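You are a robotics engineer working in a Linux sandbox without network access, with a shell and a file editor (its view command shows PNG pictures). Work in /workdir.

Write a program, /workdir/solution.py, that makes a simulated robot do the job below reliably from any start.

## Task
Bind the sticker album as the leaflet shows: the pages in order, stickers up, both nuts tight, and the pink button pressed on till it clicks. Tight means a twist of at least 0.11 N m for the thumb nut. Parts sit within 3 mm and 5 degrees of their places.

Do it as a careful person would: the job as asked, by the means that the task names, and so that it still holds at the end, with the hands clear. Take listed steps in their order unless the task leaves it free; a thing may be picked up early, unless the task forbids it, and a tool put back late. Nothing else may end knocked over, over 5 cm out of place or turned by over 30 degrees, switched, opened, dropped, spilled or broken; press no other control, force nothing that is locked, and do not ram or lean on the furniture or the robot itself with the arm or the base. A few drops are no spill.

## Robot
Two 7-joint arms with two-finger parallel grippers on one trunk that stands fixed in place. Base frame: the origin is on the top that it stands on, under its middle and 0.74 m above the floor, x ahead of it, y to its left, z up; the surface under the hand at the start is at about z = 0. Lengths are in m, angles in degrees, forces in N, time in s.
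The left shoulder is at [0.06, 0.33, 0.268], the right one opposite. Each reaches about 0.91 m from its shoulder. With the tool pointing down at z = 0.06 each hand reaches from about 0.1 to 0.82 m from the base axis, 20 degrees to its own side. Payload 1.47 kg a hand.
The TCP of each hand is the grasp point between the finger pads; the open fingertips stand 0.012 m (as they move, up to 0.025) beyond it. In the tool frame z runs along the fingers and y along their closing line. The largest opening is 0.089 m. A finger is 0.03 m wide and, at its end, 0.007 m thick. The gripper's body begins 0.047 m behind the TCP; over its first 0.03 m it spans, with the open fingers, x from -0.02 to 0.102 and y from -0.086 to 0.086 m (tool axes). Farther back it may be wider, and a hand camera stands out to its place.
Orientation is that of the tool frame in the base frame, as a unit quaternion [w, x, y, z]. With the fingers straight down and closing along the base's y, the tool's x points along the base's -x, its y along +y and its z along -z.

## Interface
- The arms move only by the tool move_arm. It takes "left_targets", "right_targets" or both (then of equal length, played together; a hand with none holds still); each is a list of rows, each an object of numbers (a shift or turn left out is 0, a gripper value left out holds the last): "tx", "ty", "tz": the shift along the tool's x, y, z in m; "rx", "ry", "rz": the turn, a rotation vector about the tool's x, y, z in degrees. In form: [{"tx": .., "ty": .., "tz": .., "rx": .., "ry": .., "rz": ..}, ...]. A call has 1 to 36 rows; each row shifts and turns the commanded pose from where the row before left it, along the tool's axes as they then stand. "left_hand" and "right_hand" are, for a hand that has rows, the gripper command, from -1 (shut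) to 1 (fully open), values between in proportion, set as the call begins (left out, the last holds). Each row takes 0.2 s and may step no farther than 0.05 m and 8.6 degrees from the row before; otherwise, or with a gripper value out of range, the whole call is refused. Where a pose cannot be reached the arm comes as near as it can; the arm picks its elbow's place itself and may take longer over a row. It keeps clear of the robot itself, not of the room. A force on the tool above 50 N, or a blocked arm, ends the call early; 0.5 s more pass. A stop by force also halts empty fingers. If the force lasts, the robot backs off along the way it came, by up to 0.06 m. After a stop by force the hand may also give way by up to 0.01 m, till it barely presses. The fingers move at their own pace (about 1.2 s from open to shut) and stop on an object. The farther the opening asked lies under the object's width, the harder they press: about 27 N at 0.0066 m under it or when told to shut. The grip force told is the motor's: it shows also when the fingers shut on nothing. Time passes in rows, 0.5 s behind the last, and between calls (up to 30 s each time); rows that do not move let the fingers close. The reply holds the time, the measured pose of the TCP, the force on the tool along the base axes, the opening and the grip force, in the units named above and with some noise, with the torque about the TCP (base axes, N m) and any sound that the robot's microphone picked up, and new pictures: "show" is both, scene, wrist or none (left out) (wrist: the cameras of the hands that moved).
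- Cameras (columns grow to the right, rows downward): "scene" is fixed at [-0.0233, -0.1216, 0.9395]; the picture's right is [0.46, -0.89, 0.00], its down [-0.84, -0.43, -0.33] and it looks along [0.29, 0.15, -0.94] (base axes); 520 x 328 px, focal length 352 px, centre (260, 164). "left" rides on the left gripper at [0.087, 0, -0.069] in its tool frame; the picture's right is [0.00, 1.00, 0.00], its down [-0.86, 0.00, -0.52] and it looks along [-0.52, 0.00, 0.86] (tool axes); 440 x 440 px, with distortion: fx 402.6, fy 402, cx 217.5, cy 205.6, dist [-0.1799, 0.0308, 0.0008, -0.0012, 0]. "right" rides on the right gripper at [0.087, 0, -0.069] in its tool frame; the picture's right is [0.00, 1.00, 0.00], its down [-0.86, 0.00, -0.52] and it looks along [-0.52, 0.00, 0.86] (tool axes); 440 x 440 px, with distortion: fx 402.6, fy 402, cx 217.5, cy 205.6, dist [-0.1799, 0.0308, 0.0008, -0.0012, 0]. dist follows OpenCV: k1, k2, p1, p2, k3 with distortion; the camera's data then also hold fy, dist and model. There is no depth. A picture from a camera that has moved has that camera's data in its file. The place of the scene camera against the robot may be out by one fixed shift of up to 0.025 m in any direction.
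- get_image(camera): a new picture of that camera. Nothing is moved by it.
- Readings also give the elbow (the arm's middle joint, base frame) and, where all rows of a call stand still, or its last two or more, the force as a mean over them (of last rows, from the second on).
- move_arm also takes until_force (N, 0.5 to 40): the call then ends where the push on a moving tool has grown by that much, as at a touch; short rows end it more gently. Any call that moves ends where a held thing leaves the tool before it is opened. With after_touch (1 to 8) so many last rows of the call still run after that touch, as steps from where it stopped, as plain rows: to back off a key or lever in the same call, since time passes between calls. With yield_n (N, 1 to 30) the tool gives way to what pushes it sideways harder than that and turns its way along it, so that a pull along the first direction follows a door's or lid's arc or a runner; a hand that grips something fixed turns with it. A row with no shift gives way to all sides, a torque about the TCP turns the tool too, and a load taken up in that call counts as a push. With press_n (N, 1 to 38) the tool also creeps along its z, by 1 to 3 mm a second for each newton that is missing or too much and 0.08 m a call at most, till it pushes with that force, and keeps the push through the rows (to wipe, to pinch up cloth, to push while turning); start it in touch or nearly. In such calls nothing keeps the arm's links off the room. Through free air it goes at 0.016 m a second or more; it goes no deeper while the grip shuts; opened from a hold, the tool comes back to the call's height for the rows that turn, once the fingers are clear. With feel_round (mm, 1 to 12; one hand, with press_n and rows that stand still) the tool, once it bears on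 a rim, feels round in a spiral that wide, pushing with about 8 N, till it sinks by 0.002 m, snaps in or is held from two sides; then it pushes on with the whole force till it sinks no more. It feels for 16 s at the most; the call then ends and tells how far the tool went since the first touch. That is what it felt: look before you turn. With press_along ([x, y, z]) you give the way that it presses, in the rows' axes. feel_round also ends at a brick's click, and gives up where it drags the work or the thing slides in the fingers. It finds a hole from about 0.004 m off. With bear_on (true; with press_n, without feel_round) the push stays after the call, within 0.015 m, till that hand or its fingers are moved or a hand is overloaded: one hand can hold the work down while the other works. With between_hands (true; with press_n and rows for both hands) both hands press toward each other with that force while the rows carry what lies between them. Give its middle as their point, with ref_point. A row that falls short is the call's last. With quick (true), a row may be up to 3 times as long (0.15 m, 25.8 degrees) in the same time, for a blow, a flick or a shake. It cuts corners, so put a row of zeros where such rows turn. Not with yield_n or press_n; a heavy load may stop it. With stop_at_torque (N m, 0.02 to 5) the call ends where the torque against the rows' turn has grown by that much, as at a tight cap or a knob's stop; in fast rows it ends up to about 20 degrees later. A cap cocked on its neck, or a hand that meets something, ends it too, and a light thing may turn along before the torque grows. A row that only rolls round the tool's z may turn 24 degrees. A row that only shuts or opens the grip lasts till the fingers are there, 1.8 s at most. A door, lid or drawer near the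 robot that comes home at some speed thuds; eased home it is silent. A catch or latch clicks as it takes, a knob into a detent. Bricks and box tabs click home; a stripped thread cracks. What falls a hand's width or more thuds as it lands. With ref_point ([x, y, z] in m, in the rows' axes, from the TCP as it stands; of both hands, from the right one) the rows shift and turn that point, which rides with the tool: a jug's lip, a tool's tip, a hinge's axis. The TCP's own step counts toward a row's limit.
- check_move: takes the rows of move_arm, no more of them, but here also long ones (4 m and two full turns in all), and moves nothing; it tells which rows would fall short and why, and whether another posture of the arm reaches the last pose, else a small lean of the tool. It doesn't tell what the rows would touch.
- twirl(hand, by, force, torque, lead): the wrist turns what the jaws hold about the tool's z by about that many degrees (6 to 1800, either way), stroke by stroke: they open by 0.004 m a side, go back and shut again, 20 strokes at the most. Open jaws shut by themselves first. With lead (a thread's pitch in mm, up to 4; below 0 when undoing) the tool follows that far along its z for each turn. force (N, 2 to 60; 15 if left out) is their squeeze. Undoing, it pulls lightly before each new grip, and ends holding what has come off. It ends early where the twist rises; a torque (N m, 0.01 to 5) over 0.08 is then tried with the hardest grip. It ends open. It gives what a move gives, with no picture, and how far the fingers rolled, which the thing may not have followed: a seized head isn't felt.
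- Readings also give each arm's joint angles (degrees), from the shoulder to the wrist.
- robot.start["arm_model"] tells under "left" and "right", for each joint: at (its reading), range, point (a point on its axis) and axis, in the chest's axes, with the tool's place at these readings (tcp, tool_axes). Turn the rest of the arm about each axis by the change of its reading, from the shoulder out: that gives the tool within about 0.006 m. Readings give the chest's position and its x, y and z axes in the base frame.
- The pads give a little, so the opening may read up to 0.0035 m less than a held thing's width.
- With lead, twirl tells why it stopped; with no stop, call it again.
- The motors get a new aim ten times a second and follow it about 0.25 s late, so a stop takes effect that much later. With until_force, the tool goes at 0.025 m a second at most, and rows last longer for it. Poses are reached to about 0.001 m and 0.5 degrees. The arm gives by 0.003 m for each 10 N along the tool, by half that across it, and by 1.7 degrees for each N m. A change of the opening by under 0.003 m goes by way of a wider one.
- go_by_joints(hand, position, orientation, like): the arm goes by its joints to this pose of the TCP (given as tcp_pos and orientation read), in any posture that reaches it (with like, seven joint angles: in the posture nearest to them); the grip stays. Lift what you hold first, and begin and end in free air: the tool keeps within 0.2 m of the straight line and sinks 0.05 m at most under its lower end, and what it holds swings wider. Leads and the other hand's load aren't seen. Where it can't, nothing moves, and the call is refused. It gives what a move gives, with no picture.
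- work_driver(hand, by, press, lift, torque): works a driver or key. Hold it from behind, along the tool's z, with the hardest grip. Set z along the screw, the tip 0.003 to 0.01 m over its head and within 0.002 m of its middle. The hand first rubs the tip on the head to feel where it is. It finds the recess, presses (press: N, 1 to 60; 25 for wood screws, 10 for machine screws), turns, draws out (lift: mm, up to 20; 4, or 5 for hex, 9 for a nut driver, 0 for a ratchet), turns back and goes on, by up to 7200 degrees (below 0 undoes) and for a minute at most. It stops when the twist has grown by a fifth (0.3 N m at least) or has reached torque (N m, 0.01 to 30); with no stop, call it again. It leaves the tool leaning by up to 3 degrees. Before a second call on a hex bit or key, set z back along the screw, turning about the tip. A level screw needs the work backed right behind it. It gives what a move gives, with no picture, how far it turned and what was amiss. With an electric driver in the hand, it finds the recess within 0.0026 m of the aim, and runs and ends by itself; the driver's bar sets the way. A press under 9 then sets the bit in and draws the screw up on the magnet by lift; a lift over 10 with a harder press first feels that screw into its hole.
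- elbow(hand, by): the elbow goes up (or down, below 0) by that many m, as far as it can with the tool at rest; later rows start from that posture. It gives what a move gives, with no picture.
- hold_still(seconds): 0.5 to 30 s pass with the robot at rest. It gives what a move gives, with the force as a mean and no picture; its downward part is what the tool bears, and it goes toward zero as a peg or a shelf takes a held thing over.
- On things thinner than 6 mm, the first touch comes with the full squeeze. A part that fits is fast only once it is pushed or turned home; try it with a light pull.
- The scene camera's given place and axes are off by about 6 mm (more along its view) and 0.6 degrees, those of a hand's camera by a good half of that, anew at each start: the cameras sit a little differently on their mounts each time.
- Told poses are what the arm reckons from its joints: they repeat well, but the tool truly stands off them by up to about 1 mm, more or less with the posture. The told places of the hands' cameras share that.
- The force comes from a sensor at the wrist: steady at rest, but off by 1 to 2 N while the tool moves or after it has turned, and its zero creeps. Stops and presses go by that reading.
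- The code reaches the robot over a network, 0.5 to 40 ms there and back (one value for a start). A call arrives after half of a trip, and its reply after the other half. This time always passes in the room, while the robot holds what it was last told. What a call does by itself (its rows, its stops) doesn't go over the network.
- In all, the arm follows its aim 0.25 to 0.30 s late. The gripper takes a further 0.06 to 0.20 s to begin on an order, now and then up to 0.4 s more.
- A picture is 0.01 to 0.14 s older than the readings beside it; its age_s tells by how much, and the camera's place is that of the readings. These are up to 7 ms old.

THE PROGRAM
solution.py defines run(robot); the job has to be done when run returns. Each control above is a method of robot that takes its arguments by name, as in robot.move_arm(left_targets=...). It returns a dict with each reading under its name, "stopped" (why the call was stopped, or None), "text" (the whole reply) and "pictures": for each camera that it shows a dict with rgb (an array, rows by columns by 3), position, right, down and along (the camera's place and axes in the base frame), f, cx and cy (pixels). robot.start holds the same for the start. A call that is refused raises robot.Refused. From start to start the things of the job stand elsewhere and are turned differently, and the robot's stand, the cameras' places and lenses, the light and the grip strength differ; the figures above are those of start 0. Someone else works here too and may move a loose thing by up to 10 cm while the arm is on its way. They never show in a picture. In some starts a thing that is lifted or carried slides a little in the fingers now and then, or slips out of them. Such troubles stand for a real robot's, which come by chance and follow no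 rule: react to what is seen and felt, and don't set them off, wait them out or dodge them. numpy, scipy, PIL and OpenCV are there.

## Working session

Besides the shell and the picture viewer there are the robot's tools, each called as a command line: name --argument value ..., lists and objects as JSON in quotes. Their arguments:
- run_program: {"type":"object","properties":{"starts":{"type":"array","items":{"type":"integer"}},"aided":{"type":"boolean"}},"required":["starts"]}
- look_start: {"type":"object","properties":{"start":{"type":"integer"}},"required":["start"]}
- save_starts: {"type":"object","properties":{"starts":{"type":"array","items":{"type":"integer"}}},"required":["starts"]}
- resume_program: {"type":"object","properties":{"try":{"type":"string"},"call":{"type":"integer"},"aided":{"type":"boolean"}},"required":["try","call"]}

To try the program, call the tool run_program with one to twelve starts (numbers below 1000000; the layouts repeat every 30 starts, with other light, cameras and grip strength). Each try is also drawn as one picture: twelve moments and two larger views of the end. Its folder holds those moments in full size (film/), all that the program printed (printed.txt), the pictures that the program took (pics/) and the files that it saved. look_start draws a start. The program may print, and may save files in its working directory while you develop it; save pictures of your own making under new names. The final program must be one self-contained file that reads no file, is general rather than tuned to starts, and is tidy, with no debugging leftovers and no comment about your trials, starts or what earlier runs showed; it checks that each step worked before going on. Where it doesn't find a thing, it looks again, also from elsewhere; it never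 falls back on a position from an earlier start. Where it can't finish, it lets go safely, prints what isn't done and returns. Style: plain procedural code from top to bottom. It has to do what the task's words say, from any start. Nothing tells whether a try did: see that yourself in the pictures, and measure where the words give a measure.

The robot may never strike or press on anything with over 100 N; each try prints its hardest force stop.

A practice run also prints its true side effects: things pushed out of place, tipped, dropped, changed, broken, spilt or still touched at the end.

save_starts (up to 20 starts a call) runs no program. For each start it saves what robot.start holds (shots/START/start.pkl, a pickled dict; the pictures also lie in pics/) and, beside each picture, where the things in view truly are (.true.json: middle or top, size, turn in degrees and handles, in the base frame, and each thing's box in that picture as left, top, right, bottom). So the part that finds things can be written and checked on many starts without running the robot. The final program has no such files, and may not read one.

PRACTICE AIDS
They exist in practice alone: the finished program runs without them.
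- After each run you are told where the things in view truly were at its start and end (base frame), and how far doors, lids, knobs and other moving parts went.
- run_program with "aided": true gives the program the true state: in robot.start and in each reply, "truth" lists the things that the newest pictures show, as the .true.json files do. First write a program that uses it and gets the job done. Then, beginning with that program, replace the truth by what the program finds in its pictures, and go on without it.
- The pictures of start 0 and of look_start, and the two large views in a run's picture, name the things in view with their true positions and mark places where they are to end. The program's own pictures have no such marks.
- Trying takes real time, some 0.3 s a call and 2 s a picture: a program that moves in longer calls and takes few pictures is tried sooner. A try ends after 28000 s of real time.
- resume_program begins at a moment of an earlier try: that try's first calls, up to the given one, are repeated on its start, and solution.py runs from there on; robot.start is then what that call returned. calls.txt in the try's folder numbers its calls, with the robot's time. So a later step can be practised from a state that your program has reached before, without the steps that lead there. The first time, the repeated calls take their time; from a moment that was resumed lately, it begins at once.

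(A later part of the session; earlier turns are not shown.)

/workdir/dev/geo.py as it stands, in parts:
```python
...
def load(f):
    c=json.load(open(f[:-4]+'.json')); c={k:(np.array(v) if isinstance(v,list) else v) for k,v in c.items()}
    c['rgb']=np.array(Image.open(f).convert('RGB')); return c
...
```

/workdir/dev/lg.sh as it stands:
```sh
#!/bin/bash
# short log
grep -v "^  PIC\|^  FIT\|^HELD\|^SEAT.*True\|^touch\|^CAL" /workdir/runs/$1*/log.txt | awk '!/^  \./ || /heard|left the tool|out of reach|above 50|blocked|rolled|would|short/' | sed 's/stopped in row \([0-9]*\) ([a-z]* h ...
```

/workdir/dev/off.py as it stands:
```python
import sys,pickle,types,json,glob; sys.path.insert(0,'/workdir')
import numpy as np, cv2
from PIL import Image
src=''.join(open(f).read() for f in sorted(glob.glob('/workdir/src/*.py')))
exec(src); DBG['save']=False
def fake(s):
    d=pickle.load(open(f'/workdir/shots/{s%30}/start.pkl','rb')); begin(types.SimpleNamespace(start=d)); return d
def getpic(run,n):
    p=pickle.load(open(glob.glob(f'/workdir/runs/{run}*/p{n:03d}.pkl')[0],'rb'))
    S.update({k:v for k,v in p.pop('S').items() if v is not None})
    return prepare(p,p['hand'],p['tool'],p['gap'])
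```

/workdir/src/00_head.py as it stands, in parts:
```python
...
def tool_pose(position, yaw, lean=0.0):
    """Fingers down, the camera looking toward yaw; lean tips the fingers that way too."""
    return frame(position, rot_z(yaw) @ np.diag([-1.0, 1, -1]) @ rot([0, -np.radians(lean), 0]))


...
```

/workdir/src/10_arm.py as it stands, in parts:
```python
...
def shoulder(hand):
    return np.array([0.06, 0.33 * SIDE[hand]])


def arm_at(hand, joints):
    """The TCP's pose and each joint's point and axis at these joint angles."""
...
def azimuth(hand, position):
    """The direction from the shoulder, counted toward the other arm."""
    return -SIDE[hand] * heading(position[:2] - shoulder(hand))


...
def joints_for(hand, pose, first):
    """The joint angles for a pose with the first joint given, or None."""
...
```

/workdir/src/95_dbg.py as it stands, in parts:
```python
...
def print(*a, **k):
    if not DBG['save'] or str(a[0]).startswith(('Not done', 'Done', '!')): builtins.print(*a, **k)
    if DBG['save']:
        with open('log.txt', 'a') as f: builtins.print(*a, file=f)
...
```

```bash
cd /workdir; grep "^  \." runs/020_start27/log.txt | sed -n '88,160p' | grep -v "look<\|set_gap\|rise<" | cut -c1-130; ls runs/020_start27/film; cat runs/020_start27/printed.txt
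```

```text
  .89 154s l swing<travel [290.8 179.2 250.2] y130 s0 e [-0.  -0.1  0.2] F [-0.1, -0.8, 0.2] g88.9/0 el0.38 J4,7=148,-24 
  .91 157s l swing<park [450.3 359.5 380.0] y90 s0 e [0.3 0.2 0. ] F [-0.4, 0.0, -0.5] g88.9/0 el0.33 J4,7=108,-94 
  .92 159s r swing<travel [290.8 -210.8 249.8] y-130 s0 e [-0.  -0.1 -0.2] F [0.6, -0.1, -0.3] g88.9/0 el-0.34 J4,7=150,-34 
  .94 162s r swing<park [450.3 -441.3 379.9] y-90 s0 e [ 0.3 -0.6 -0.1] F [0.5, 0.2, -0.3] g88.9/0 el-0.33 J4,7=106,-104 
  .95 164s l swing<travel [348.2 -41.1 199.9] y0 s0 e [-1.1 -0.4 -0.1] F [0.3, 2.9, -1.8] g88.9/0 el0.28 J4,7=120,-127 
  .97 166s l swing<travel [277.6 183.5 299.8] y70 s1 e [-0.1  0.5 -0.2] F [-0.1, 0.7, -0.3] g88.9/0 el0.38 J4,7=141,-84 
  .99 168s l swing<travel [426.4 187.0 149.0] y90 s0 e [ 0.3  0.6 -1. ] F [-0.3, 0.1, -0.4] g88.9/0 el0.32 J4,7=140,-70 
  .100 169s l travel<take_flat [425.6 186.2 109.7] y90 s0 e [-0.5 -0.2 -0.3] F [-0.3, 0.0, -0.2] g88.9/0 el0.31 J4,7=143,-69 
  .102 171s l take_flat<bind_flat [425.1 185.8 54.2] y90 s0 e [-0.4 -0.5  0. ] F [-0.4, 0.0, -0.1] g61.6/0 el0.31 J4,7=145,-67 
  .103 173s l feel<take_flat [425.6 186.3 33.7] y90 s0 e [ 0.1  0.  -0.5] F [0.1, -0.2, 0.1] g61.6/0 el0.30 J4,7=145,-66 
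  .107 179s l carry<thread_flat [322.6 -39.4 76.8] y90 s0 e [ 0.3 -0.6 -0.1] F [0.1, 0.1, 0.2] g52.2/24 el0.26 J4,7=131,-30 
  .109 180s l thread_flat<bind_flat [322.1 -39.1 72.6] y90 s1 e [ 0.   0.2 -0.2] F [0.0, 0.0, -0.1] g52.2/24 el0.26 J4,7=131,-30 
  .110 182s l feel<thread_flat [321.9 -39.6 64.4] y90 s1 e [-0.2 -0.3 -0.4] F [-0.1, -0.2, 0.2] g52.2/24 el0.25 J4,7=131,-29 
  .111 182s l settle<thread_flat [321.8 -39.7 64.4] y90 s1 e [-0.3 -0.4 -0.4] F [-0.1, -0.1, 0.1] g52.2/24 el0.25 J4,7=131,-29 
  .112 183s l settle<thread_flat [321.9 -39.7 64.5] y90 s1 e [-0.2 -0.4 -0.3] F [-0.1, 0.0, 0.1] g52.2/24 el0.25 J4,7=131,-29 
  .113 185s l feel<thread_flat [321.9 -39.5 56.8] y90 s1 e [-0.2 -0.2  0. ] F [0.0, 0.2, 0.0] g52.2/24 el0.25 J4,7=131,-29 
  .114 187s l feel<thread_flat [321.4 -39.3 39.8] y90 s1 e [-0.7  0.   0. ] F [0.1, -0.1, -0.4] g52.2/24 el0.24 J4,7=132,-28 
  .117 191s l is_seated<bind_flat [322.2 -48.4 109.9] y90 s0 e [ 0.   0.  -0.1] F [-0.1, -0.2, -0.3] g88.9/0 el0.26 J4,7=128,-31 
  .120 195s l swing<park [450.8 358.2 379.4] y90 s0 e [ 0.8 -1.1 -0.6] F [-0.1, -0.1, -0.2] g88.9/0 el0.33 J4,7=109,-94 
  .121 198s r swing<travel [224.0 -263.8 149.8] y-91 s0 e [-0.6  0.1 -0.2] F [0.5, 0.3, -0.5] g88.9/0 el-0.27 J4,7=174,-94 
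  .122 199s r travel<take_flat [224.0 -263.9 110.0] y-90 s0 e [-0.6 -0.   0. ] F [0.5, 0.1, -0.8] g88.9/0 el-0.33 J4,7=180,-84 
  .124 202s r take_flat<bind_flat [224.5 -227.6 54.5] y-90 s0 e [-0.1 -0.2  0.4] F [0.5, 0.2, -0.6] g61.6/0 el-0.51 J4,7=181,-31 
  .125 204s r feel<take_flat [229.5 -228.9 56.0] y-91 s0 e None F [0.2, 0.7, -0.1] g61.6/0 el-0.54 J4,7=179,-25 the right forearm 
  .126 204s r take_flat<bind_flat [230.9 -226.7 60.2] y-91 s1 e [1.4 2.2 2.3] F [0.3, 0.1, -0.2] g61.6/0 el-0.55 J4,7=179,-25 
  .129 210s r swing<park [450.6 -440.3 379.4] y-90 s0 e [ 0.6  0.4 -0.6] F [0.1, 0.2, -0.1] g61.6/0 el-0.33 J4,7=106,-104 
  .130 213s l swing<travel [324.6 -174.9 300.3] y90 s0 e [0.9 0.2 0.3] F [0.2, -0.1, -0.6] g88.9/0 el0.22 J4,7=81,-20 
  .133 218s l swing<park [450.2 360.0 380.2] y90 s0 e [0.2 0.7 0.2] F [0.3, -0.2, -0.3] g88.9/0 el0.33 J4,7=108,-94 
  .134 221s r swing<travel [324.1 93.1 300.1] y-90 s0 e [ 0.4 -0.6  0.1] F [0.4, 0.1, -0.2] g88.9/0 el-0.27 J4,7=101,-30 
  .136 226s r swing<park [450.1 -439.6 380.0] y-90 s0 e [0.1 1.1 0. ] F [0.2, 0.1, -0.1] g88.9/0 el-0.33 J4,7=106,-104 
  .137 228s l swing<travel [190.0 -40.3 299.8] y0 s0 e [ 0.7  0.4 -0.2] F [0.8, 3.0, -1.6] g88.9/0 el0.35 J4,7=122,-116 
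  .139 234s l swing<travel [308.0 -40.6 250.0] y180 s0 e [-0.1  0.1  0. ] F [-0.3, -1.1, 0.2] g88.9/0 el0.30 J4,7=119,54 
  .141 237s l swing<travel [290.7 179.5 250.0] y130 s0 e [-0.1  0.2  0. ] F [0.1, -1.0, 0.3] g88.9/0 el0.37 J4,7=148,-24 
  .143 240s l swing<park [449.8 359.9 379.8] y90 s0 e [-0.2  0.6 -0.2] F [0.0, 0.0, -0.1] g88.9/0 el0.33 J4,7=108,-94 
  .144 243s r swing<travel [290.5 -210.7 249.9] y-130 s0 e [-0.3  0.  -0.1] F [0.4, 0.3, 0.0] g88.9/0 el-0.34 J4,7=150,-34 
  .146 246s r swing<travel [224.4 -264.3 149.7] y-90 s0 e [ 0.2 -0.2 -0.3] F [0.0, 0.1, -0.3] g88.9/0 el-0.27 J4,7=174,-94 
  .147 247s r travel<take_flat [224.6 -264.7 110.3] y-90 s0 e [ 0.4 -0.6  0.3] F [0.0, 0.2, -0.5] g88.9/0 el-0.33 J4,7=180,-84 
  .149 250s r take_flat<bind_flat [224.5 -227.9 54.8] y-90 s0 e [ 0.2 -0.4  0.7] F [0.0, 0.1, -0.2] g61.6/0 el-0.51 J4,7=181,-31 
  .150 252s r feel<take_flat [228.8 -229.3 56.2] y-90 s0 e None F [-0.2, -0.3, -0.8] g61.6/0 el-0.54 J4,7=179,-26 the right forear
  .151 252s r take_flat<bind_flat [229.8 -226.5 59.9] y-90 s1 e [1.  2.8 1.8] F [0.0, 0.1, 0.0] g61.6/0 el-0.55 J4,7=179,-26 the r
  .154 258s r swing<park [450.7 -440.4 380.4] y-90 s0 e [0.7 0.3 0.4] F [-0.2, 0.0, -0.1] g61.6/0 el-0.33 J4,7=106,-104 
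  .155 259s l swing<travel [348.8 -41.2 200.4] y-0 s0 e [-0.5 -0.5  0.4] F [0.3, 2.5, -1.4] g88.9/0 el0.28 J4,7=119,-127 
  .157 262s l swing<travel [277.4 183.0 299.8] y70 s0 e [-0.3  0.  -0.2] F [0.4, 0.3, -0.6] g88.9/0 el0.38 J4,7=142,-84 
  .159 265s l swing<park [449.9 359.0 380.2] y90 s0 e [-0.1 -0.3  0.2] F [0.3, 0.2, -0.3] g88.9/0 el0.33 J4,7=108,-94 
00_0s.png
01_21s.png
02_38s.png
03_56s.png
04_76s.png
05_96s.png
06_120s.png
07_142s.png
08_168s.png
09_200s.png
10_234s.png
11_265s.png
Not done: yellow, green, blue, purple, cover, bar, first nut, second nut, button (the yellow part is not on the posts)
```

View /workdir/runs/020_start27/film.png

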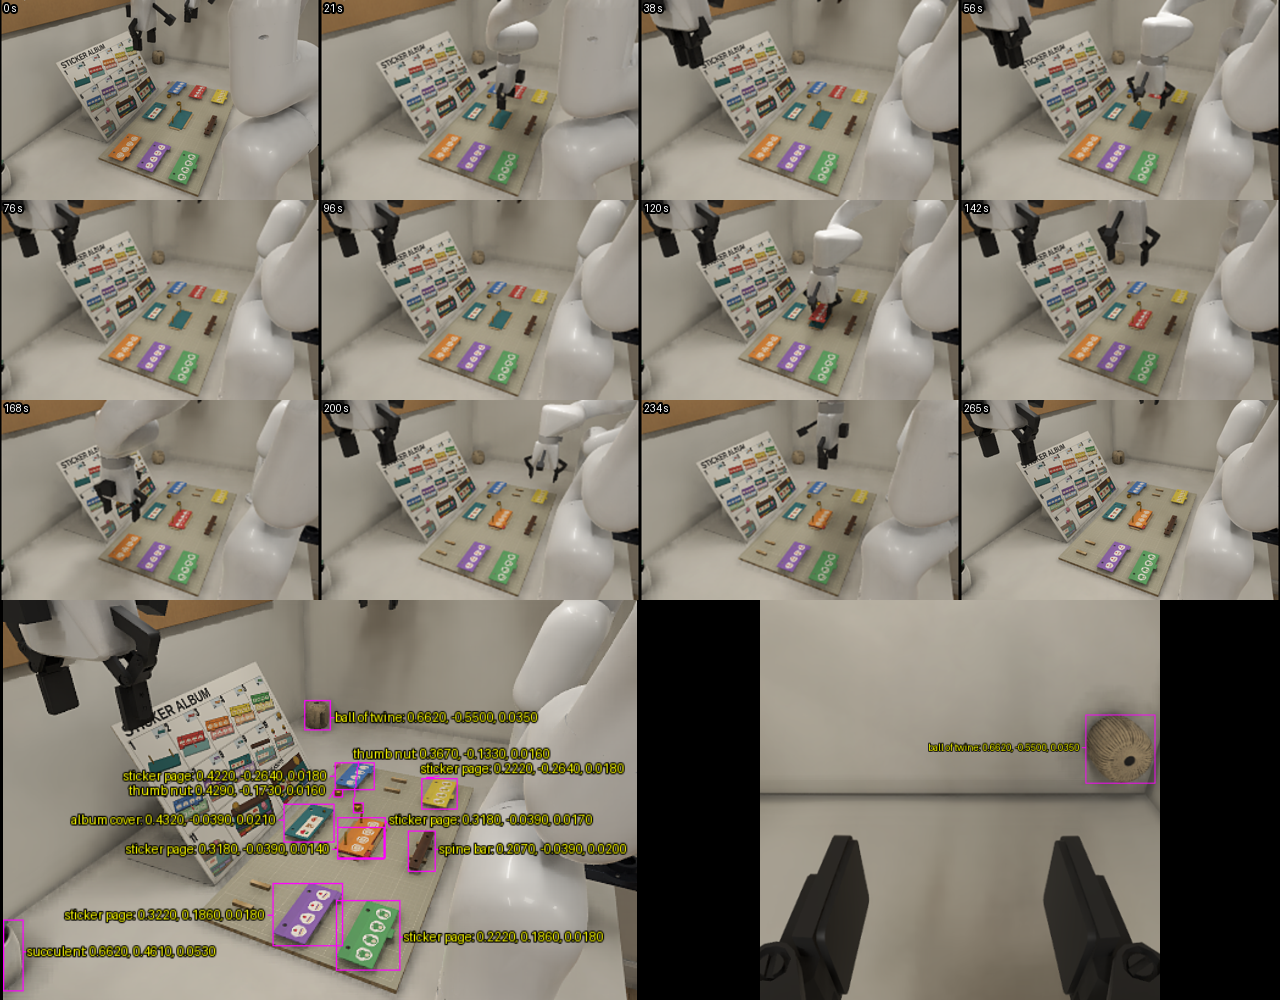

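```bash
cd /workdir; for r in 012_start6 020_start6 020_start17 020_start23 020_start29 020_start9; do echo == $r; grep "take_flat" runs/$r/log.txt | grep -v "look<\|set_gap\|rise<\|swing" | awk '{x=$5; gsub(/\[/,"",x); if (x+0<285 && ($6+0>150||$6+0<-150)) print}' | cut -c1-230 | head -9; done; python3 - <<'EOF'
import pickle,numpy as np
d=pickle.load(open('/workdir/shots/27/start.pkl','rb'))
m=d['arm_model']['right']; print(m['range']); print(np.round(m['point'],3))
EOF
```

```text
== 012_start6
  .111 170s r travel<take_flat [224.7 -163.0 109.9] y-90 s0 e [-0.5  0.1 -0.1] F [-0.1, -0.2, -0.2] g88.8/0 el-0.33 J4,7=170,-73 
  .113 173s r take_flat<bind_flat [224.4 -180.1 54.6] y-90 s0 e [-0.3  0.1  0.5] F [0.0, -0.1, -0.4] g61.7/0 el-0.34 J4,7=176,-68 
  .114 175s r feel<take_flat [224.4 -180.2 34.1] y-90 s0 e [-0.3 -0.  -0. ] F [0.1, -0.1, 0.4] g61.7/0 el-0.33 J4,7=177,-66 
  .137 201s r travel<take_flat [224.5 288.1 110.1] y-91 s0 e [-0.3  0.2  0.1] F [0.0, 0.0, 0.3] g88.8/0 el-0.13 J4,7=78,4 
  .139 203s r take_flat<bind_flat [224.4 303.7 54.1] y-90 s0 e [-1.  -0.2 -0. ] F [0.0, 0.1, -0.3] g61.7/0 el-0.11 J4,7=75,4 
  .140 205s r feel<take_flat [225.4 304.0 33.8] y-90 s0 e [-0.   0.1 -0.3] F [0.0, -0.1, 0.2] g61.7/0 el-0.10 J4,7=75,4 
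== 020_start6
  .117 194s r travel<take_flat [225.0 -163.1 109.7] y-90 s0 e [-0.3  0.2 -0.3] F [0.0, -0.4, -0.3] g88.8/0 el-0.33 J4,7=170,-72 
  .119 196s r take_flat<bind_flat [224.6 -180.7 54.6] y-90 s0 e [-0.3 -0.2  0.4] F [-0.2, -0.1, -0.2] g61.7/0 el-0.34 J4,7=176,-68 
  .120 198s r feel<take_flat [225.1 -180.2 33.8] y-90 s0 e [ 0.2  0.3 -0.4] F [-0.1, 0.1, 0.1] g61.7/0 el-0.33 J4,7=177,-67 
== 020_start17
  .117 201s r travel<take_flat [224.1 -214.8 110.1] y-90 s0 e [ 0.2 -0.7  0.1] F [0.2, -0.1, -0.2] g88.7/0 el-0.32 J4,7=175,-82 
  .119 205s r take_flat<bind_flat [227.3 -217.5 110.8] y-91 s0 e None F [0.0, 0.0, 0.2] g88.7/0 el-0.48 J4,7=177,-46 the right forearm leant on something, up to 192 N ; stopped in row 1 (right hand): the arm was blocked (forearm o
  .120 207s r feel<take_flat [230.1 -220.5 111.3] y-91 s0 e None F [-0.2, 0.0, 0.0] g88.7/0 el-0.48 J4,7=176,-46 the right forearm leant on something, up to 148 N ; stopped in row 1 (right hand): the arm was blocked (forearm on so
  .121 208s r take_flat<bind_flat [229.8 -220.8 121.8] y-91 s0 e [-0.3 -0.3  0.2] F [-0.2, 0.1, -0.3] g88.7/0 el-0.48 J4,7=175,-46 
  .124 212s r travel<take_flat [224.7 -214.0 110.0] y-90 s0 e [-0.  -0.5 -0. ] F [-0.2, 0.2, -0.2] g88.7/0 el-0.34 J4,7=176,-77 
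  .126 214s r take_flat<bind_flat [224.8 -177.6 54.3] y-90 s0 e [-0.  -0.2  0.2] F [0.0, -0.2, -0.1] g61.5/0 el-0.33 J4,7=176,-69 
  .127 216s r feel<take_flat [225.2 -177.6 34.0] y-90 s0 e [ 0.4 -0.2 -0.1] F [0.0, -0.1, -0.2] g61.5/0 el-0.33 J4,7=177,-67 
  .145 240s l travel<take_flat [224.4 237.8 109.6] y90 s0 e [-0.2 -0.6 -0.4] F [-0.2, 0.3, 0.2] g88.7/0 el0.34 J4,7=178,-81 
  .147 243s l take_flat<bind_flat [225.0 200.6 53.9] y90 s0 e [ 0.3 -0.6 -0.3] F [-0.1, 0.2, 0.1] g61.5/0 el0.36 J4,7=179,-68 
== 020_start23
  .109 168s r travel<take_flat [275.8 -165.6 110.1] y-90 s0 e [ 0.4 -0.1  0.1] F [-0.2, 0.3, -0.2] g88.8/0 el-0.33 J4,7=165,-68 
  .111 170s r take_flat<bind_flat [273.8 -181.8 53.7] y-90 s0 e [-0.6 -0.4 -0.5] F [-0.3, -0.1, 0.0] g61.7/0 el-0.32 J4,7=170,-69 
  .112 172s r feel<take_flat [274.4 -181.6 34.0] y-90 s0 e [-0.  -0.2 -0.2] F [-0.2, 0.0, -0.1] g61.7/0 el-0.31 J4,7=170,-68 
  .140 207s l travel<take_flat [274.1 286.3 110.6] y90 s0 e [ 0.  -0.1  0.6] F [0.4, 0.0, 0.2] g88.8/0 el0.25 J4,7=173,-100 
  .142 209s l take_flat<bind_flat [274.7 302.7 54.0] y90 s0 e [-0.2 -0.4 -0.2] F [0.4, 0.1, 0.4] g61.7/0 el0.27 J4,7=178,-103 
  .143 211s l feel<take_flat [275.4 303.0 34.0] y90 s0 e [ 0.5 -0.1 -0.1] F [-0.1, 0.2, -0.1] g61.7/0 el0.28 J4,7=178,-102 
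  .174 253s l travel<take_flat [269.0 238.2 109.9] y90 s0 e [-0.1 -0.4 -0.1] F [0.0, 0.3, 0.3] g88.8/0 el0.35 J4,7=172,-76 
  .176 255s l take_flat<bind_flat [261.4 257.9 57.4] y99 s0 e [-0.7 -0.  -0. ] F [0.1, -0.1, -0.2] g62.0/0 el0.34 J4,7=179,-71 
  .177 257s l feel<take_flat [262.0 257.7 33.0] y99 s0 e [-0.1 -0.2 -0.7] F [0.1, -0.4, -0.3] g62.0/0 el0.33 J4,7=180,-71 
== 020_start29
  .117 198s r travel<take_flat [275.1 -214.5 109.8] y-90 s0 e [ 0.  -0.7 -0.2] F [-0.6, 0.1, -0.7] g88.9/0 el-0.33 J4,7=169,-77 
  .119 200s r take_flat<bind_flat [274.2 -230.8 54.0] y-90 s0 e [-0.2 -0.2 -0. ] F [-0.5, 0.5, -0.5] g61.6/0 el-0.32 J4,7=174,-80 
  .120 202s r feel<take_flat [274.6 -230.8 33.1] y-90 s0 e [ 0.2 -0.2 -0.9] F [-0.1, 0.0, -0.6] g61.6/0 el-0.31 J4,7=175,-80 
  .143 231s l travel<take_flat [275.2 236.6 110.3] y90 s0 e [ 0.3 -0.5  0.3] F [-0.3, -0.1, 0.0] g88.9/0 el0.35 J4,7=172,-76 
  .145 232s l take_flat<bind_flat [274.7 253.7 54.7] y90 s0 e [-0.4 -0.   0.6] F [-0.2, 0.5, -0.1] g61.6/0 el0.34 J4,7=176,-78 
  .146 234s l feel<take_flat [275.0 254.1 34.2] y90 s0 e [-0.1  0.4  0.1] F [0.1, 0.1, 0.1] g61.6/0 el0.33 J4,7=177,-78 
== 020_start9
  .139 233s l travel<take_flat [275.4 337.9 110.4] y90 s0 e [0.4 0.3 0.4] F [-0.4, 0.4, -0.1] g89.0/0 el0.24 J4,7=174,-108 
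  .141 235s l take_flat<bind_flat [275.0 352.6 54.4] y90 s0 e [-0.3  0.2  0.3] F [-0.1, 0.1, 0.1] g61.4/0 el0.26 J4,7=178,-112 
  .142 237s l feel<take_flat [275.7 352.5 33.5] y90 s0 e [ 0.4  0.1 -0.6] F [0.2, -0.1, 0.2] g61.4/0 el0.27 J4,7=179,-112 
[[-175.0, 175.0], [-116.0, 118.0], [-175.0, 175.0], [-3.0, 181.0], [-175.0, 175.0], [-95.0, 178.0], [-175.0, 175.0]]
[[ 0.06  -0.33   0.   ]
 [ 0.06  -0.33   0.   ]
 [ 0.018 -0.245  0.277]
 [ 0.065 -0.265  0.29 ]
 [ 0.377 -0.425  0.276]
 [ 0.377 -0.425  0.276]
 [ 0.443 -0.463  0.178]]
```

```bash
cd /workdir/dev; cat > t5.py <<'EOF'
from off import *
fake(27)
for tag,hand,p,yaw in (('ok','right',(224.4,-180,34),-90),('ok','right',(274.6,-231,34),-90),('ok','right',(274,-181,34),-90),('ok','right',(224,-214,110),-90),('BAD','right',(224.5,-231,54),-90),('BAD','right',(224.5,-228,54),-90),('edge','right',(224.5,-264,110),-90),('ok','left',(225,200,34),90),('ok','left',(275,352,34),90),('ok','left',(275,303,34),90),('ok','left',(262,258,34),99),('','right',(324,-264,34),-90),('','right',(207,-39,34),-90),('','left',(207,111,34),90),('','right',(274,-314,34),-90)):
    pose=tool_pose(np.divide(p,1000),yaw); b=azimuth(hand,pose[:3,3]); out=[]
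    for f in 0.6*b+np.array([-30,-20,-10,0,10,20,30]):
        j=joints_for(hand,pose,f)
        out.append('   --    ' if j is None else '%3.0f/%5.2f'%(j[3],arm_at(hand,j)[1][3][1]))
    print('%-4s'%tag,hand[0],p,'r=%.3f'%np.linalg.norm(pose[:2,3]-shoulder(hand)),' '.join(out))
EOF
python3 t5.py; grep -h "leant\|blocked" ../runs/0[12]*/log.txt | cut -c1-260 | head; grep -n "^  \.\(12[3-6]\|11[89]\) " ../runs/020_start27/log.txt | cut -c100-420
```

```text
ok   r (224.4, -180, 34) r=0.223 174/-0.27 176/-0.30 177/-0.32 178/-0.34 178/-0.36 178/-0.38 178/-0.40
ok   r (274.6, -231, 34) r=0.236 173/-0.26 174/-0.29 175/-0.31 176/-0.33 176/-0.35 176/-0.37 175/-0.39
ok   r (274, -181, 34) r=0.261 169/-0.28 170/-0.30 171/-0.31 171/-0.32 171/-0.34 171/-0.35 171/-0.36
ok   r (224, -214, 110) r=0.201 173/-0.25 175/-0.30 176/-0.35 177/-0.39 177/-0.43 177/-0.47 177/-0.51
BAD  r (224.5, -231, 54) r=0.192 178/-0.23    --        --        --        --        --        --    
BAD  r (224.5, -228, 54) r=0.194 178/-0.23    --        --        --        --        --        --    
edge r (224.5, -264, 110) r=0.177 177/-0.21 179/-0.27    --        --        --        --        --    
ok   l (225, 200, 34) r=0.210 176/ 0.26 178/ 0.30 179/ 0.32    --        --        --        --    
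ok   l (275, 352, 34) r=0.216 178/ 0.24 179/ 0.27    --        --        --     178/ 0.39 177/ 0.42
ok   l (275, 303, 34) r=0.217 177/ 0.24 178/ 0.27    --        --        --     179/ 0.39 178/ 0.42
ok   l (262, 258, 34) r=0.214 177/ 0.24 178/ 0.28    --        --        --        --     179/ 0.42
     r (324, -264, 34) r=0.272 168/-0.28 169/-0.30 169/-0.31 169/-0.33 169/-0.34 169/-0.35 169/-0.36
     r (207, -39, 34) r=0.326 158/-0.29 158/-0.29 158/-0.29 158/-0.29 158/-0.29 158/-0.29 158/-0.29
     l (207, 111, 34) r=0.264 168/ 0.29 169/ 0.31 170/ 0.32 170/ 0.33 170/ 0.33 170/ 0.34 170/ 0.35
     r (274, -314, 34) r=0.215 177/-0.24 179/-0.27    --        --        --     179/-0.39 178/-0.42
  .119 205s r take_flat<bind_flat [227.3 -217.5 110.8] y-91 s0 e None F [0.0, 0.0, 0.2] g88.7/0 el-0.48 J4,7=177,-46 the right forearm leant on something, up to 192 N ; stopped in row 1 (right hand): the arm was blocked (forearm on something outside); the comm
  .120 207s r feel<take_flat [230.1 -220.5 111.3] y-91 s0 e None F [-0.2, 0.0, 0.0] g88.7/0 el-0.48 J4,7=176,-46 the right forearm leant on something, up to 148 N ; stopped in row 1 (right hand): the arm was blocked (forearm on something outside); the commande
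  .122 209s r rise<travel [229.2 -222.0 148.3] y-91 s1 e [-0.9 -1.5 -1.7] F [-0.1, -0.2, 0.3] g88.7/0 el-0.49 J4,7=172,-46 the right forearm leant on something, up to 46 N
  .123 210s r swing<travel [225.2 -213.3 150.1] y-90 s0 e [0.5 0.2 0.1] F [0.0, 0.0, -0.2] g88.7/0 el-0.33 J4,7=171,-78 the right forearm leant on something, up to 45 N
  .125 204s r feel<take_flat [229.5 -228.9 56.0] y-91 s0 e None F [0.2, 0.7, -0.1] g61.6/0 el-0.54 J4,7=179,-25 the right forearm leant on something, up to 341 N ; stopped in row 1 (right hand): the arm was blocked (forearm on something outside); the commanded
  .127 206s r rise<take_flat [232.7 -227.9 64.7] y-91 s1 e None F [0.4, 0.8, 0.1] g61.6/0 el-0.55 J4,7=179,-26 the right forearm leant on something, up to 125 N ; stopped in row 2 (right hand): the arm was blocked (forearm on something outside); the commanded 
  .128 208s r rise<park [232.9 -228.6 67.8] y-91 s1 e None F [0.2, 0.0, 0.1] g61.6/0 el-0.54 J4,7=179,-28 the right forearm leant on something, up to 70 N ; stopped in row 2 (right hand): the arm was blocked (forearm on something outside); the commanded pose i
  .150 252s r feel<take_flat [228.8 -229.3 56.2] y-90 s0 e None F [-0.2, -0.3, -0.8] g61.6/0 el-0.54 J4,7=179,-26 the right forearm leant on something, up to 349 N ; stopped in row 1 (right hand): the arm was blocked (forearm on something outside); the command
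  .151 252s r take_flat<bind_flat [229.8 -226.5 59.9] y-90 s1 e [1.  2.8 1.8] F [0.0, 0.1, 0.0] g61.6/0 el-0.55 J4,7=179,-26 the right forearm leant on something, up to 8 N
  .152 254s r rise<take_flat [230.1 -228.3 63.0] y-90 s1 e None F [0.1, 3.4, 1.9] g61.6/0 el-0.55 J4,7=179,-26 the right forearm leant on something, up to 153 N ; stopped in row 2 (right hand): the arm was blocked (forearm on something outside); the commanded 
g88.9/0 el0.26 J4,7=128,-31 
/0 el0.28 J4,7=126,-33 
.4] g88.9/0 el-0.33 J4,7=180,-84 
0.6] g61.6/0 el-0.51 J4,7=181,-31 
.54 J4,7=179,-25 the right forearm leant on something, up to 341 N ; stopped in row 1 (right hand): the arm was blocked (forearm on something outside); the commanded pose is now the measured one
] g61.6/0 el-0.55 J4,7=179,-25 
```

```bash
cd /workdir; grep -A14 "PLAN button -4.32" runs/020_start25/log.txt | head -15 | cut -c1-150; echo; grep -B12 -A12 "^  \.384 " runs/020_start9/log.txt | grep -v PIC| cut -c1-190
```

```text
PLAN button -4.32 left yaw -180 lean 0 put None held [ 0.   0.  19.7] left 0
  .442 988s l set_gap<fetch_round [201.5 157.9 70.9] y84 s0 e [ 0.2  0.3 -0.1] F [0.2, -0.2, 0.1] g27.2/0 el0.39 J4,7=176,-60 
  .443 989s l rise<travel [201.6 157.7 149.6] y84 s0 e [ 0.3  0.1 -0.4] F [-0.1, 0.1, -0.1] g27.2/0 el0.42 J4,7=169,-60 
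  .444 991s l swing<travel [199.4 160.6 149.4] y-180 s0 e [ 0.5  0.2 -0.6] F [0.3, 0.2, -0.2] g27.2/0 el0.42 J4,7=169,35 
  .445 992s l travel<fetch_round [199.1 160.7 71.1] y-180 s0 e [0.2 0.3 0.1] F [0.2, -0.1, 0.1] g27.2/0 el0.39 J4,7=177,34 
  .446 994s l settle<grip_round [199.2 160.7 43.4] y-180 s0 e [ 0.3  0.3 -0.6] F [0.3, 0.1, 0.4] g27.2/0 el0.36 J4,7=178,34 
  .447 994s l settle<grip_round [199.3 160.4 43.7] y-180 s0 e [ 0.4  0.  -0.3] F [0.2, 0.1, 0.3] g27.2/0 el0.36 J4,7=178,34 
  .448 996s l feel<grip_round [198.8 160.1 34.2] y-180 s0 e [-0.1 -0.3 -0. ] F [-0.1, 0.4, 0.3] g27.2/0 el0.36 J4,7=178,34 stopped in row 7 (left hand
  .449 997s l grip_round<fetch_round [198.7 160.0 35.0] y-180 s0 e [-0.2 -0.4  0.1] F [-0.1, 0.1, -0.3] g27.2/0 el0.36 J4,7=178,34 
  .450 998s l rise<grip_round [198.7 160.0 89.7] y-180 s0 e [-0.2 -0.4 -0.3] F [0.0, -0.1, -0.3] g27.2/0 el0.40 J4,7=176,35 
  .451 1000s l set_gap<measure_round [198.4 160.9 89.5] y-180 s0 e [-0.5  0.5 -0.5] F [0.0, -0.2, -0.2] g88.5/0 el0.40 J4,7=176,35 
  .452 1001s l rise<travel [198.7 160.6 150.0] y-180 s0 e [-0.2  0.2  0. ] F [-0.1, 0.1, -0.1] g88.5/0 el0.42 J4,7=169,35 
  .453 1003s l swing<travel [198.9 160.5 149.8] y129 s0 e [-0.   0.1 -0.2] F [0.1, 0.1, -0.1] g88.5/0 el0.42 J4,7=169,-15 
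  .454 1004s l travel<measure_round [199.2 160.9 71.0] y129 s0 e [ 0.3  0.5 -0.4] F [0.0, 0.2, -0.1] g88.5/0 el0.39 J4,7=177,-15 
  .455 1005s l look<measure_round [199.2 160.9 71.1] y129 s0 e [ 0.3  0.5 -0.3] F [0.0, 0.1, 0.0] g88.5/0 el0.39 J4,7=177,-15 

ROUND button [57, 58, 59] [568.5 106.7   8.7] tilt 96 to -176 err 0.20 cost 36.5 next (np.float64(49.5), 87) [0.3, 0.0, 1.0]
PLAN button 1.61 left yaw 4 lean 0 put -65 held [-9.   0.  17.4] left 31
  .375 849s l set_gap<fetch_round [525.5 88.4 71.3] y22 s0 e [ 0.3 -0.1  0.3] F [-0.2, -0.2, -0.3] g26.9/0 el0.28 J4,7=115,-126 
  .376 850s l rise<travel [524.6 89.1 149.6] y22 s0 e [-0.6  0.6 -0.4] F [-0.3, -0.1, -0.6] g26.9/0 el0.29 J4,7=112,-128 
  .377 851s l swing<travel [559.9 106.3 150.0] y4 s0 e [0.4 0.2 0. ] F [-0.2, -0.2, -0.4] g26.9/0 el0.29 J4,7=105,-149 
  .378 852s l travel<fetch_round [560.0 106.2 71.5] y4 s0 e [0.5 0.1 0.5] F [0.0, 0.0, -0.1] g26.9/0 el0.28 J4,7=109,-147 
  .379 854s l settle<grip_round [559.6 106.0 44.4] y4 s0 e [ 0.1 -0.1  0.4] F [-0.3, 0.2, -0.3] g26.9/0 el0.28 J4,7=110,-146 
  .380 856s l feel<grip_round [559.6 105.8 26.4] y4 s0 e [ 0.1 -0.3  0.4] F [0.3, -0.3, 0.0] g26.9/0 el0.27 J4,7=110,-146 
  .381 857s l set_gap<grip_round [559.6 105.8 26.3] y4 s0 e [ 0.1 -0.3  0.3] F [0.0, -0.2, -0.2] g17.6/25 el0.27 J4,7=110,-146 
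  .382 859s l rise<grip_round [559.6 105.8 38.5] y4 s0 e [ 0.1 -0.3  0.2] F [0.1, -0.2, -0.2] g17.6/26 el0.27 J4,7=110,-146 
  .383 860s l rise<carry_low [559.0 106.0 46.3] y4 s0 e [-0.5 -0.1 -0. ] F [0.1, -0.2, -0.5] g17.6/26 el0.28 J4,7=110,-146 
  .384 867s l carry_low<fetch_round [458.3 -2.6 61.6] y139 s64 e [2.1 2.4 2.8] F [5.1, -3.0, 10.9] g17.6/26 el0.35 J4,7=146,-56 
  .385 867s l feel<lay_down [456.2 -3.1 62.4] y139 s64 e [-2.1 -0.5 -0. ] F [0.8, 0.5, 2.3] g17.6/25 el0.35 J4,7=146,-56 stopped in row 1 (left hand): the force on the tool changed by as muc
  .386 869s l set_gap<lay_down [455.9 -3.5 62.7] y139 s64 e [-2.4 -0.9  0.3] F [1.0, 2.3, 4.4] g29.4/0 el0.35 J4,7=146,-56 
  .387 870s l rise<lay_down [455.6 -4.5 92.3] y140 s65 e [-2.7 -1.9 -0.4] F [0.0, 0.0, -0.1] g29.4/0 el0.36 J4,7=148,-55 
  .388 872s l set_gap<glance [455.5 -4.6 92.4] y140 s65 e [-2.8 -2.  -0.3] F [0.0, -0.1, -0.2] g89.0/0 el0.36 J4,7=148,-55 
  .389 875s l glance<fetch_round [453.4 -0.7 248.8] y140 s1 e [-4.9  1.9 -1.2] F [0.1, 0.1, -0.2] g89.0/0 el0.22 J4,7=57,-152 
  .390 877s l look<glance [453.8 -1.3 249.7] y140 s1 e [ 0.4 -0.6  0.9] F [0.2, 0.1, -0.4] g89.0/0 el0.22 J4,7=56,-153 
  .391 882s l swing<park [450.0 510.3 380.2] y90 s0 e [0.  0.1 0.2] F [-0.2, 0.2, 0.0] g89.0/0 el0.34 J4,7=102,-114 
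  .392 884s r swing<travel [465.7 -12.8 150.1] y-142 s0 e [0.2 0.1 0.1] F [-0.2, 0.8, -0.1] g88.3/0 el-0.27 J4,7=114,3 
  .393 886s r travel<measure_round [466.4 -12.5 80.9] y-142 s0 e [ 0.9  0.4 -0.1] F [0.0, 0.6, 0.0] g88.3/0 el-0.26 J4,7=117,5 
  .394 886s r look<measure_round [466.1 -12.7 80.9] y-142 s0 e [ 0.6  0.2 -0.1] F [-0.3, 0.5, 0.0] g88.3/0 el-0.26 J4,7=117,5 
```

```bash
cd /workdir; dev/lg.sh 020_start23 150 | grep -v "rolled: 720" | awk 'NR<75' | sed 's/ err .*//'
```

```text
STATE cal at call 33
BLOCKED yellow
  .147 216s l carry<thread_flat [338.1 157.0 77.4] y90 s0 e None F [-0.3, 0.7, -0.5] g39.6/0 el0.28 J4,7=156,-74 stopped in row 8 (left hand): the hel
NOT SEATED green False
NOT SEATED blue False
  .208 296s r rise<bind_flat [374.1 60.8 76.8] y-90 s0 e None F [0.9, 0.0, -0.3] g39.6/0 el-0.24 J4,7=121,-32 stopped in row 1 (right hand): the held 
NOT SEATED blue True
NOT SEATED blue True
  .291 392s l feel<thread_flat [375.1 60.9 59.8] y90 s13 e None F [0.0, 0.1, -0.5] g39.9/0 el0.28 J4,7=131,-59 stopped in row 8 (left hand): the held 
BLOCKED blue
NOT SEATED blue False
BLOCKED blue
BLOCKED blue
BLOCKED blue
BLOCKED blue
BLOCKED blue
BLOCKED blue
NOT SEATED blue False
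BLOCKED blue
BLOCKED blue
BLOCKED blue
BLOCKED blue
BLOCKED blue
BLOCKED blue
NOT SEATED blue False
BLOCKED blue
BLOCKED blue
BLOCKED blue
BLOCKED blue
BLOCKED blue
NOT SEATED blue True
BLOCKED blue
BLOCKED blue
BLOCKED purple
BLOCKED purple
BLOCKED cover
STATE  at call 650
ROUND nut [99, 100, 101] [228.6 389.6   6.5] tilt 2 to 79
PLAN nut 0.70 left yaw -165 lean 15 put 15 held [ 9.9  0.  20.7] left 0
ROUND nut [103, 104, 105] [287.7 183.9  15.5] tilt 1 to 22
PLAN nut -4.74 left yaw 150 lean 0 put None held [ 0.   0.  19.4] left 0
TAP nut [0. 0. 0.] sunk 4.3 [-3.  -0.9  1.8] [-2.8 -0.9 -2.2]
  .720 1036s l screw_nut<run [387.9 20.3 64.9] y70 s0 e None F [-0.1, -0.2, 0.1] g28.7/0 el0.28 J4,7=132,-56 fingers rolled: 1.0 ; strokes: 2 ; stoppe
HOME True -1.2 False
STATE nut-40 at call 725
ROUND nut [108, 109, 110] [341.7 -65.2  16. ] tilt 3 to 125
PLAN nut -4.77 right yaw -135 lean 0 put None held [ 0.  0. 19.] left 0
TAP nut [0. 0. 0.] sunk 0.2 [ 0.6 -0.2  0.2] [ 0.6 -0.1 -0.4]
TAP nut [ 1.25 -1.    0.  ] sunk 0.4 [ 0.4 -0.7  0.3] [ 0.6 -0.2 -0.6]
TAP nut [ 0.5  -1.75  0.  ] sunk 0.4 [ 0.  -0.3  0.6] [ 0.9 -0.2 -0.5]
TAP nut [ 1.75 -2.25  0.  ] sunk 0.5 [ 0.4 -0.2  0.5] [ 0.6 -0.1 -0.7]
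TAP nut [ 2.75 -1.25  0.  ] sunk 0.5 [ 0.5 -0.2  0.8] [0.6 0.  0. ]
TAP nut [ 3.25 -1.75  0.  ] sunk 0.6 [ 0.5 -0.6  0.5] [ 0.5 -0.1 -0.5]
TAP nut [ 3.25 -2.75  0.  ] sunk 0.6 [ 0.6 -0.3  0.4] [ 0.2 -0.1 -0.5]
TAP nut [ 2.5 -3.5  0. ] sunk 0.4 [ 0.3 -0.3  0.5] [ 0.2 -0.1 -0.5]
TAP nut [ 3.25 -3.75  0.  ] sunk 0.8 [0.4 0.1 0.9] [ 0.9 -0.2 -0.1]
TAP nut [ 4.  -0.5  0. ] sunk 0.5 [ 0.5 -0.3  0.7] [ 0.4 -0.3 -0.4]
TAP nut [ 4.   -2.75  0.  ] sunk 0.6 [ 0.3 -0.3  0.6] [ 0.1  0.  -0.6]
TAP nut [ 2.5 -4.   0. ] sunk 0.8 [ 0.2 -0.3  0.7] [ 0.4 -0.3 -0.6]
TAP nut [ 4. -4.  0.] sunk 2.4 [ 0.1 -1.1  0.7] [ 0.8 -0.2 -0.2]
TAP nut [ 4. -4.  0.] sunk 2.5 [ 0.6 -1.   0.6] [ 0.  -0.4 -0.4]
TAP nut [ 3.5 -4.   0. ] sunk 2.4 [ 1.  -0.9  0.6] [ 0.3 -0.5 -0.2]
TAP nut [ 3.5 -4.   0. ] sunk 2.5 [ 0.6 -0.6  1.2] [ 0.7 -0.1 -0.1]
ROUND nut [112, 113, 114] [379.2 -69.5  16.3] tilt 2 to 91
PLAN nut -4.79 right yaw -135 lean 0 put None held [ 0.   0.  18.7] left 0
TAP nut [0. 0. 0.] sunk -0.2 [-0.2 -0.7  1.5] [0.  0.  0.4]
TAP nut [-0.25 -1.    0.  ] sunk -0.1 [-0.2 -0.3  1.3] [ 0.  -0.5  0.3]
TAP nut [ 0.75 -1.25  0.  ] sunk 0.1 [-0.1  0.   1.2] [0.  0.  0.4]
TAP nut [-1.75 -0.25  0.  ] sunk 3.8 [-0.3  0.1  1.5] [ 0.  -0.4 -0.6]
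TAP nut [-2.   -1.25  0.  ] sunk 3.9 [-0.5  0.3  1.5] [-0.3 -0.3 -0.8]
TAP nut [-3.5  -0.25  0.  ] sunk 1.1 [-0.4 -0.7 -0.6] [-0.9 -0.3 -1. ]
  .929 1455s r screw_nut<run [386.5 100.9 65.3] y-68 s0 e None F [0.2, -0.2, 0.0] g28.7/0 el-0.21 J4,7=112,-51 fingers rolled: 27.0 ; strokes: 2 ; sto
HOME True -1.5 False
STATE nut+40 at call 934
```

```bash
cd /workdir; awk '/^  \.19[0-9] /{p=1} /BLOCKED purple/{p=0} p' runs/020_start23/log.txt | grep "^HELD\|^SEAT\|^NOT\|^BLOCK\|take_flat.*g[345]\|held thing\|TOUCH\|stopped in" | sed 's/stopped in row \([0-9]*\) ([a-z]* hand): the force on the tool changed.*/TOUCH/; s/ e \[[^]]*\]//; s/ el.*J4,7=[-0-9,]*//' | cut -c1-130 | awk 'NR<=62'; grep "^SEAT" runs/020_start23/log.txt; grep ^CAL runs/020_start23/log.txt
```

```text
SEAT green [-1.6 0.4 -0.8 | 0.3 -0.1 -0.0] 0.98 True
  .204 291s r set_gap<take_flat [474.3 -164.3 34.1] y-90 s0 F [-0.2, 0.0, 0.3] g52.1/28 
  .205 292s r rise<take_flat [474.1 -164.3 43.4] y-90 s0 F [0.0, -0.1, -0.2] g52.1/28 
NOT SEATED blue False
  .208 296s r rise<bind_flat [374.1 60.8 76.8] y-90 s0 e None F [0.9, 0.0, -0.3] g39.6/0 stopped in row 1 (right hand): the held t
  .217 311s l feel<take_flat [370.4 61.0 42.4] y90 s0 F [-0.3, -0.1, 1.0] g62.0/0 TOUCH
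  .219 313s l set_gap<take_flat [370.2 60.8 44.9] y90 s0 F [-1.1, 0.5, 2.8] g51.2/28 
  .220 314s l rise<take_flat [369.6 61.1 54.8] y90 s0 F [0.3, 0.2, -1.0] g51.2/28 
HELD blue [2.5 -0.7 15.9 | 0.4 -11.3 -89.7]
SEAT blue [-2.2 -2.4 1.1 | -1.5 -0.2 0.6] 0.98 True
NOT SEATED blue True
  .244 339s l feel<take_flat [370.4 58.2 43.7] y90 s0 F [0.3, 0.5, 1.4] g62.0/0 TOUCH
  .246 342s l set_gap<take_flat [372.1 57.7 51.3] y90 s0 F [-0.8, 2.4, 11.1] g42.9/11 
  .256 354s l set_gap<take_flat [369.0 75.0 43.6] y90 s1 F [-4.0, 1.5, 9.1] g51.2/28 
  .257 355s l rise<take_flat [369.0 75.3 53.4] y90 s0 F [-0.3, 0.0, -1.1] g50.8/26 
HELD blue [2.5 15.2 11.7 | -1.2 -14.2 -90.8]
SEAT blue [-0.0 0.1 2.6 | 1.8 -3.4 -0.4] 0.98 True
NOT SEATED blue True
  .281 382s l feel<take_flat [372.3 60.4 43.4] y89 s0 F [-0.2, 0.6, 0.8] g62.0/0 TOUCH
  .283 384s l set_gap<take_flat [372.7 59.9 47.5] y90 s0 F [-1.1, 0.8, 4.7] g51.2/28 
  .284 385s l rise<take_flat [372.5 60.0 57.5] y89 s0 F [-0.2, -0.1, -0.7] g51.2/27 
HELD blue [3.3 0.2 15.5 | 1.7 -12.8 -89.6]
  .291 392s l feel<thread_flat [375.1 60.9 59.8] y90 s13 e None F [0.0, 0.1, -0.5] g39.9/0 stopped in row 8 (left hand): the held 
BLOCKED blue
NOT SEATED blue False
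  .302 405s l feel<take_flat [366.8 58.8 46.8] y92 s0 F [-0.1, -0.1, 1.3] g62.0/0 TOUCH
  .304 407s l set_gap<take_flat [366.0 59.1 48.8] y91 s0 F [-2.2, -0.2, 2.3] g52.1/28 
  .305 408s l rise<take_flat [366.3 59.8 58.6] y92 s0 F [0.2, 0.2, -0.2] g52.1/29 
HELD blue [-0.1 -1.1 20.0 | 0.1 -1.9 -90.1]
  .312 415s l feel<thread_flat [372.4 59.4 67.5] y90 s2 F [0.1, 0.4, 0.8] g52.1/28 TOUCH
BLOCKED blue
HELD blue [-0.2 -1.7 20.4 | 0.1 -1.9 -90.1]
  .319 423s l feel<thread_flat [371.9 58.7 67.5] y90 s1 F [0.1, 0.4, 0.3] g52.1/28 TOUCH
BLOCKED blue
HELD blue [-0.1 -1.7 20.3 | 0.0 -2.0 -90.1]
  .331 434s l feel<thread_flat [372.8 59.6 67.4] y90 s2 F [-0.3, 0.3, 1.2] g52.1/28 TOUCH
BLOCKED blue
HELD blue [0.2 -1.3 20.1 | 0.1 -2.0 -90.1]
  .342 444s l feel<thread_flat [371.8 57.3 67.6] y90 s2 F [-0.6, 0.3, 1.4] g52.1/28 TOUCH
BLOCKED blue
HELD blue [-0.2 -1.6 20.2 | 0.1 -2.0 -90.1]
  .352 454s l feel<thread_flat [373.1 58.5 67.6] y90 s2 F [-0.5, 0.0, 1.3] g52.1/28 TOUCH
BLOCKED blue
HELD blue [-0.1 -1.7 20.2 | 0.1 -2.0 -90.1]
  .359 462s l feel<thread_flat [371.0 58.9 67.5] y90 s2 F [-0.2, 0.1, 1.1] g52.1/28 TOUCH
BLOCKED blue
  .365 470s l feel<put_back [472.0 -165.5 41.4] y90 s5 F [0.3, -0.1, 0.8] g52.1/28 TOUCH
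NOT SEATED blue False
  .377 487s r set_gap<take_flat [473.8 -164.1 33.3] y-89 s0 F [-0.3, -0.1, 0.2] g52.1/27 
  .378 488s r rise<take_flat [474.0 -164.3 42.8] y-89 s0 F [0.1, 0.1, -0.3] g52.1/28 
HELD blue [-0.4 0.4 13.8 | 0.0 0.7 90.0]
  .385 496s r feel<thread_flat [372.1 61.2 62.1] y-90 s1 F [-0.2, 0.0, 0.5] g52.1/28 TOUCH
BLOCKED blue
HELD blue [-0.5 0.1 13.5 | -0.0 0.8 90.0]
  .392 504s r feel<thread_flat [371.2 60.7 62.0] y-90 s1 F [-0.5, -0.3, 0.7] g52.1/28 TOUCH
BLOCKED blue
HELD blue [-0.1 0.3 13.8 | -0.0 0.7 90.0]
  .399 511s r feel<thread_flat [372.3 61.8 62.0] y-90 s1 F [-0.1, -0.5, 0.2] g52.1/28 TOUCH
BLOCKED blue
HELD blue [-0.3 0.2 13.6 | -0.1 0.7 90.0]
  .411 522s r feel<thread_flat [372.3 59.5 62.0] y-90 s1 F [-0.5, 0.0, 0.8] g52.1/28 TOUCH
BLOCKED blue
SEAT red [-0.6 -0.1 -0.1 | 0.1 -0.3 0.2] 0.91 True
SEAT orange [0.0 -0.1 -1.4 | 0.4 0.3 0.2] 0.97 True
SEAT yellow [0.1 -0.6 -0.4 | -0.3 -0.4 0.1] 0.98 True
SEAT green [-1.6 0.4 -0.8 | 0.3 -0.1 -0.0] 0.98 True
SEAT blue [-2.2 -2.4 1.1 | -1.5 -0.2 0.6] 0.98 True
SEAT blue [-0.0 0.1 2.6 | 1.8 -3.4 -0.4] 0.98 True
SEAT blue [-1.9 0.8 1.6 | -0.1 3.8 0.3] 0.98 True
SEAT blue [-1.5 1.4 -0.9 | 0.2 0.4 0.4] 0.98 True
SEAT purple [-1.2 0.6 -1.1 | 0.5 0.2 0.5] 1.00 True
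SEAT cover [-1.2 0.5 -1.2 | -0.0 0.1 0.1] 1.00 True
SEAT bar [-1.2 -0.0 -0.4 | -0.7 0.4 0.4] 0.98 True
CAL left [ 2.24 -1.6  -8.69] [ 0.02 -0.13 -0.14] -0.007689685002840842 [371.9 60.6 12.7 | -0.0 0.0 -0.2] err 0.19
CAL right [-1.    2.37  5.97] [0.12 0.06 0.1 ] 0.004034039181974714 [372.2 60.5 12.8 | -0.0 0.0 0.1] err 0.15
```

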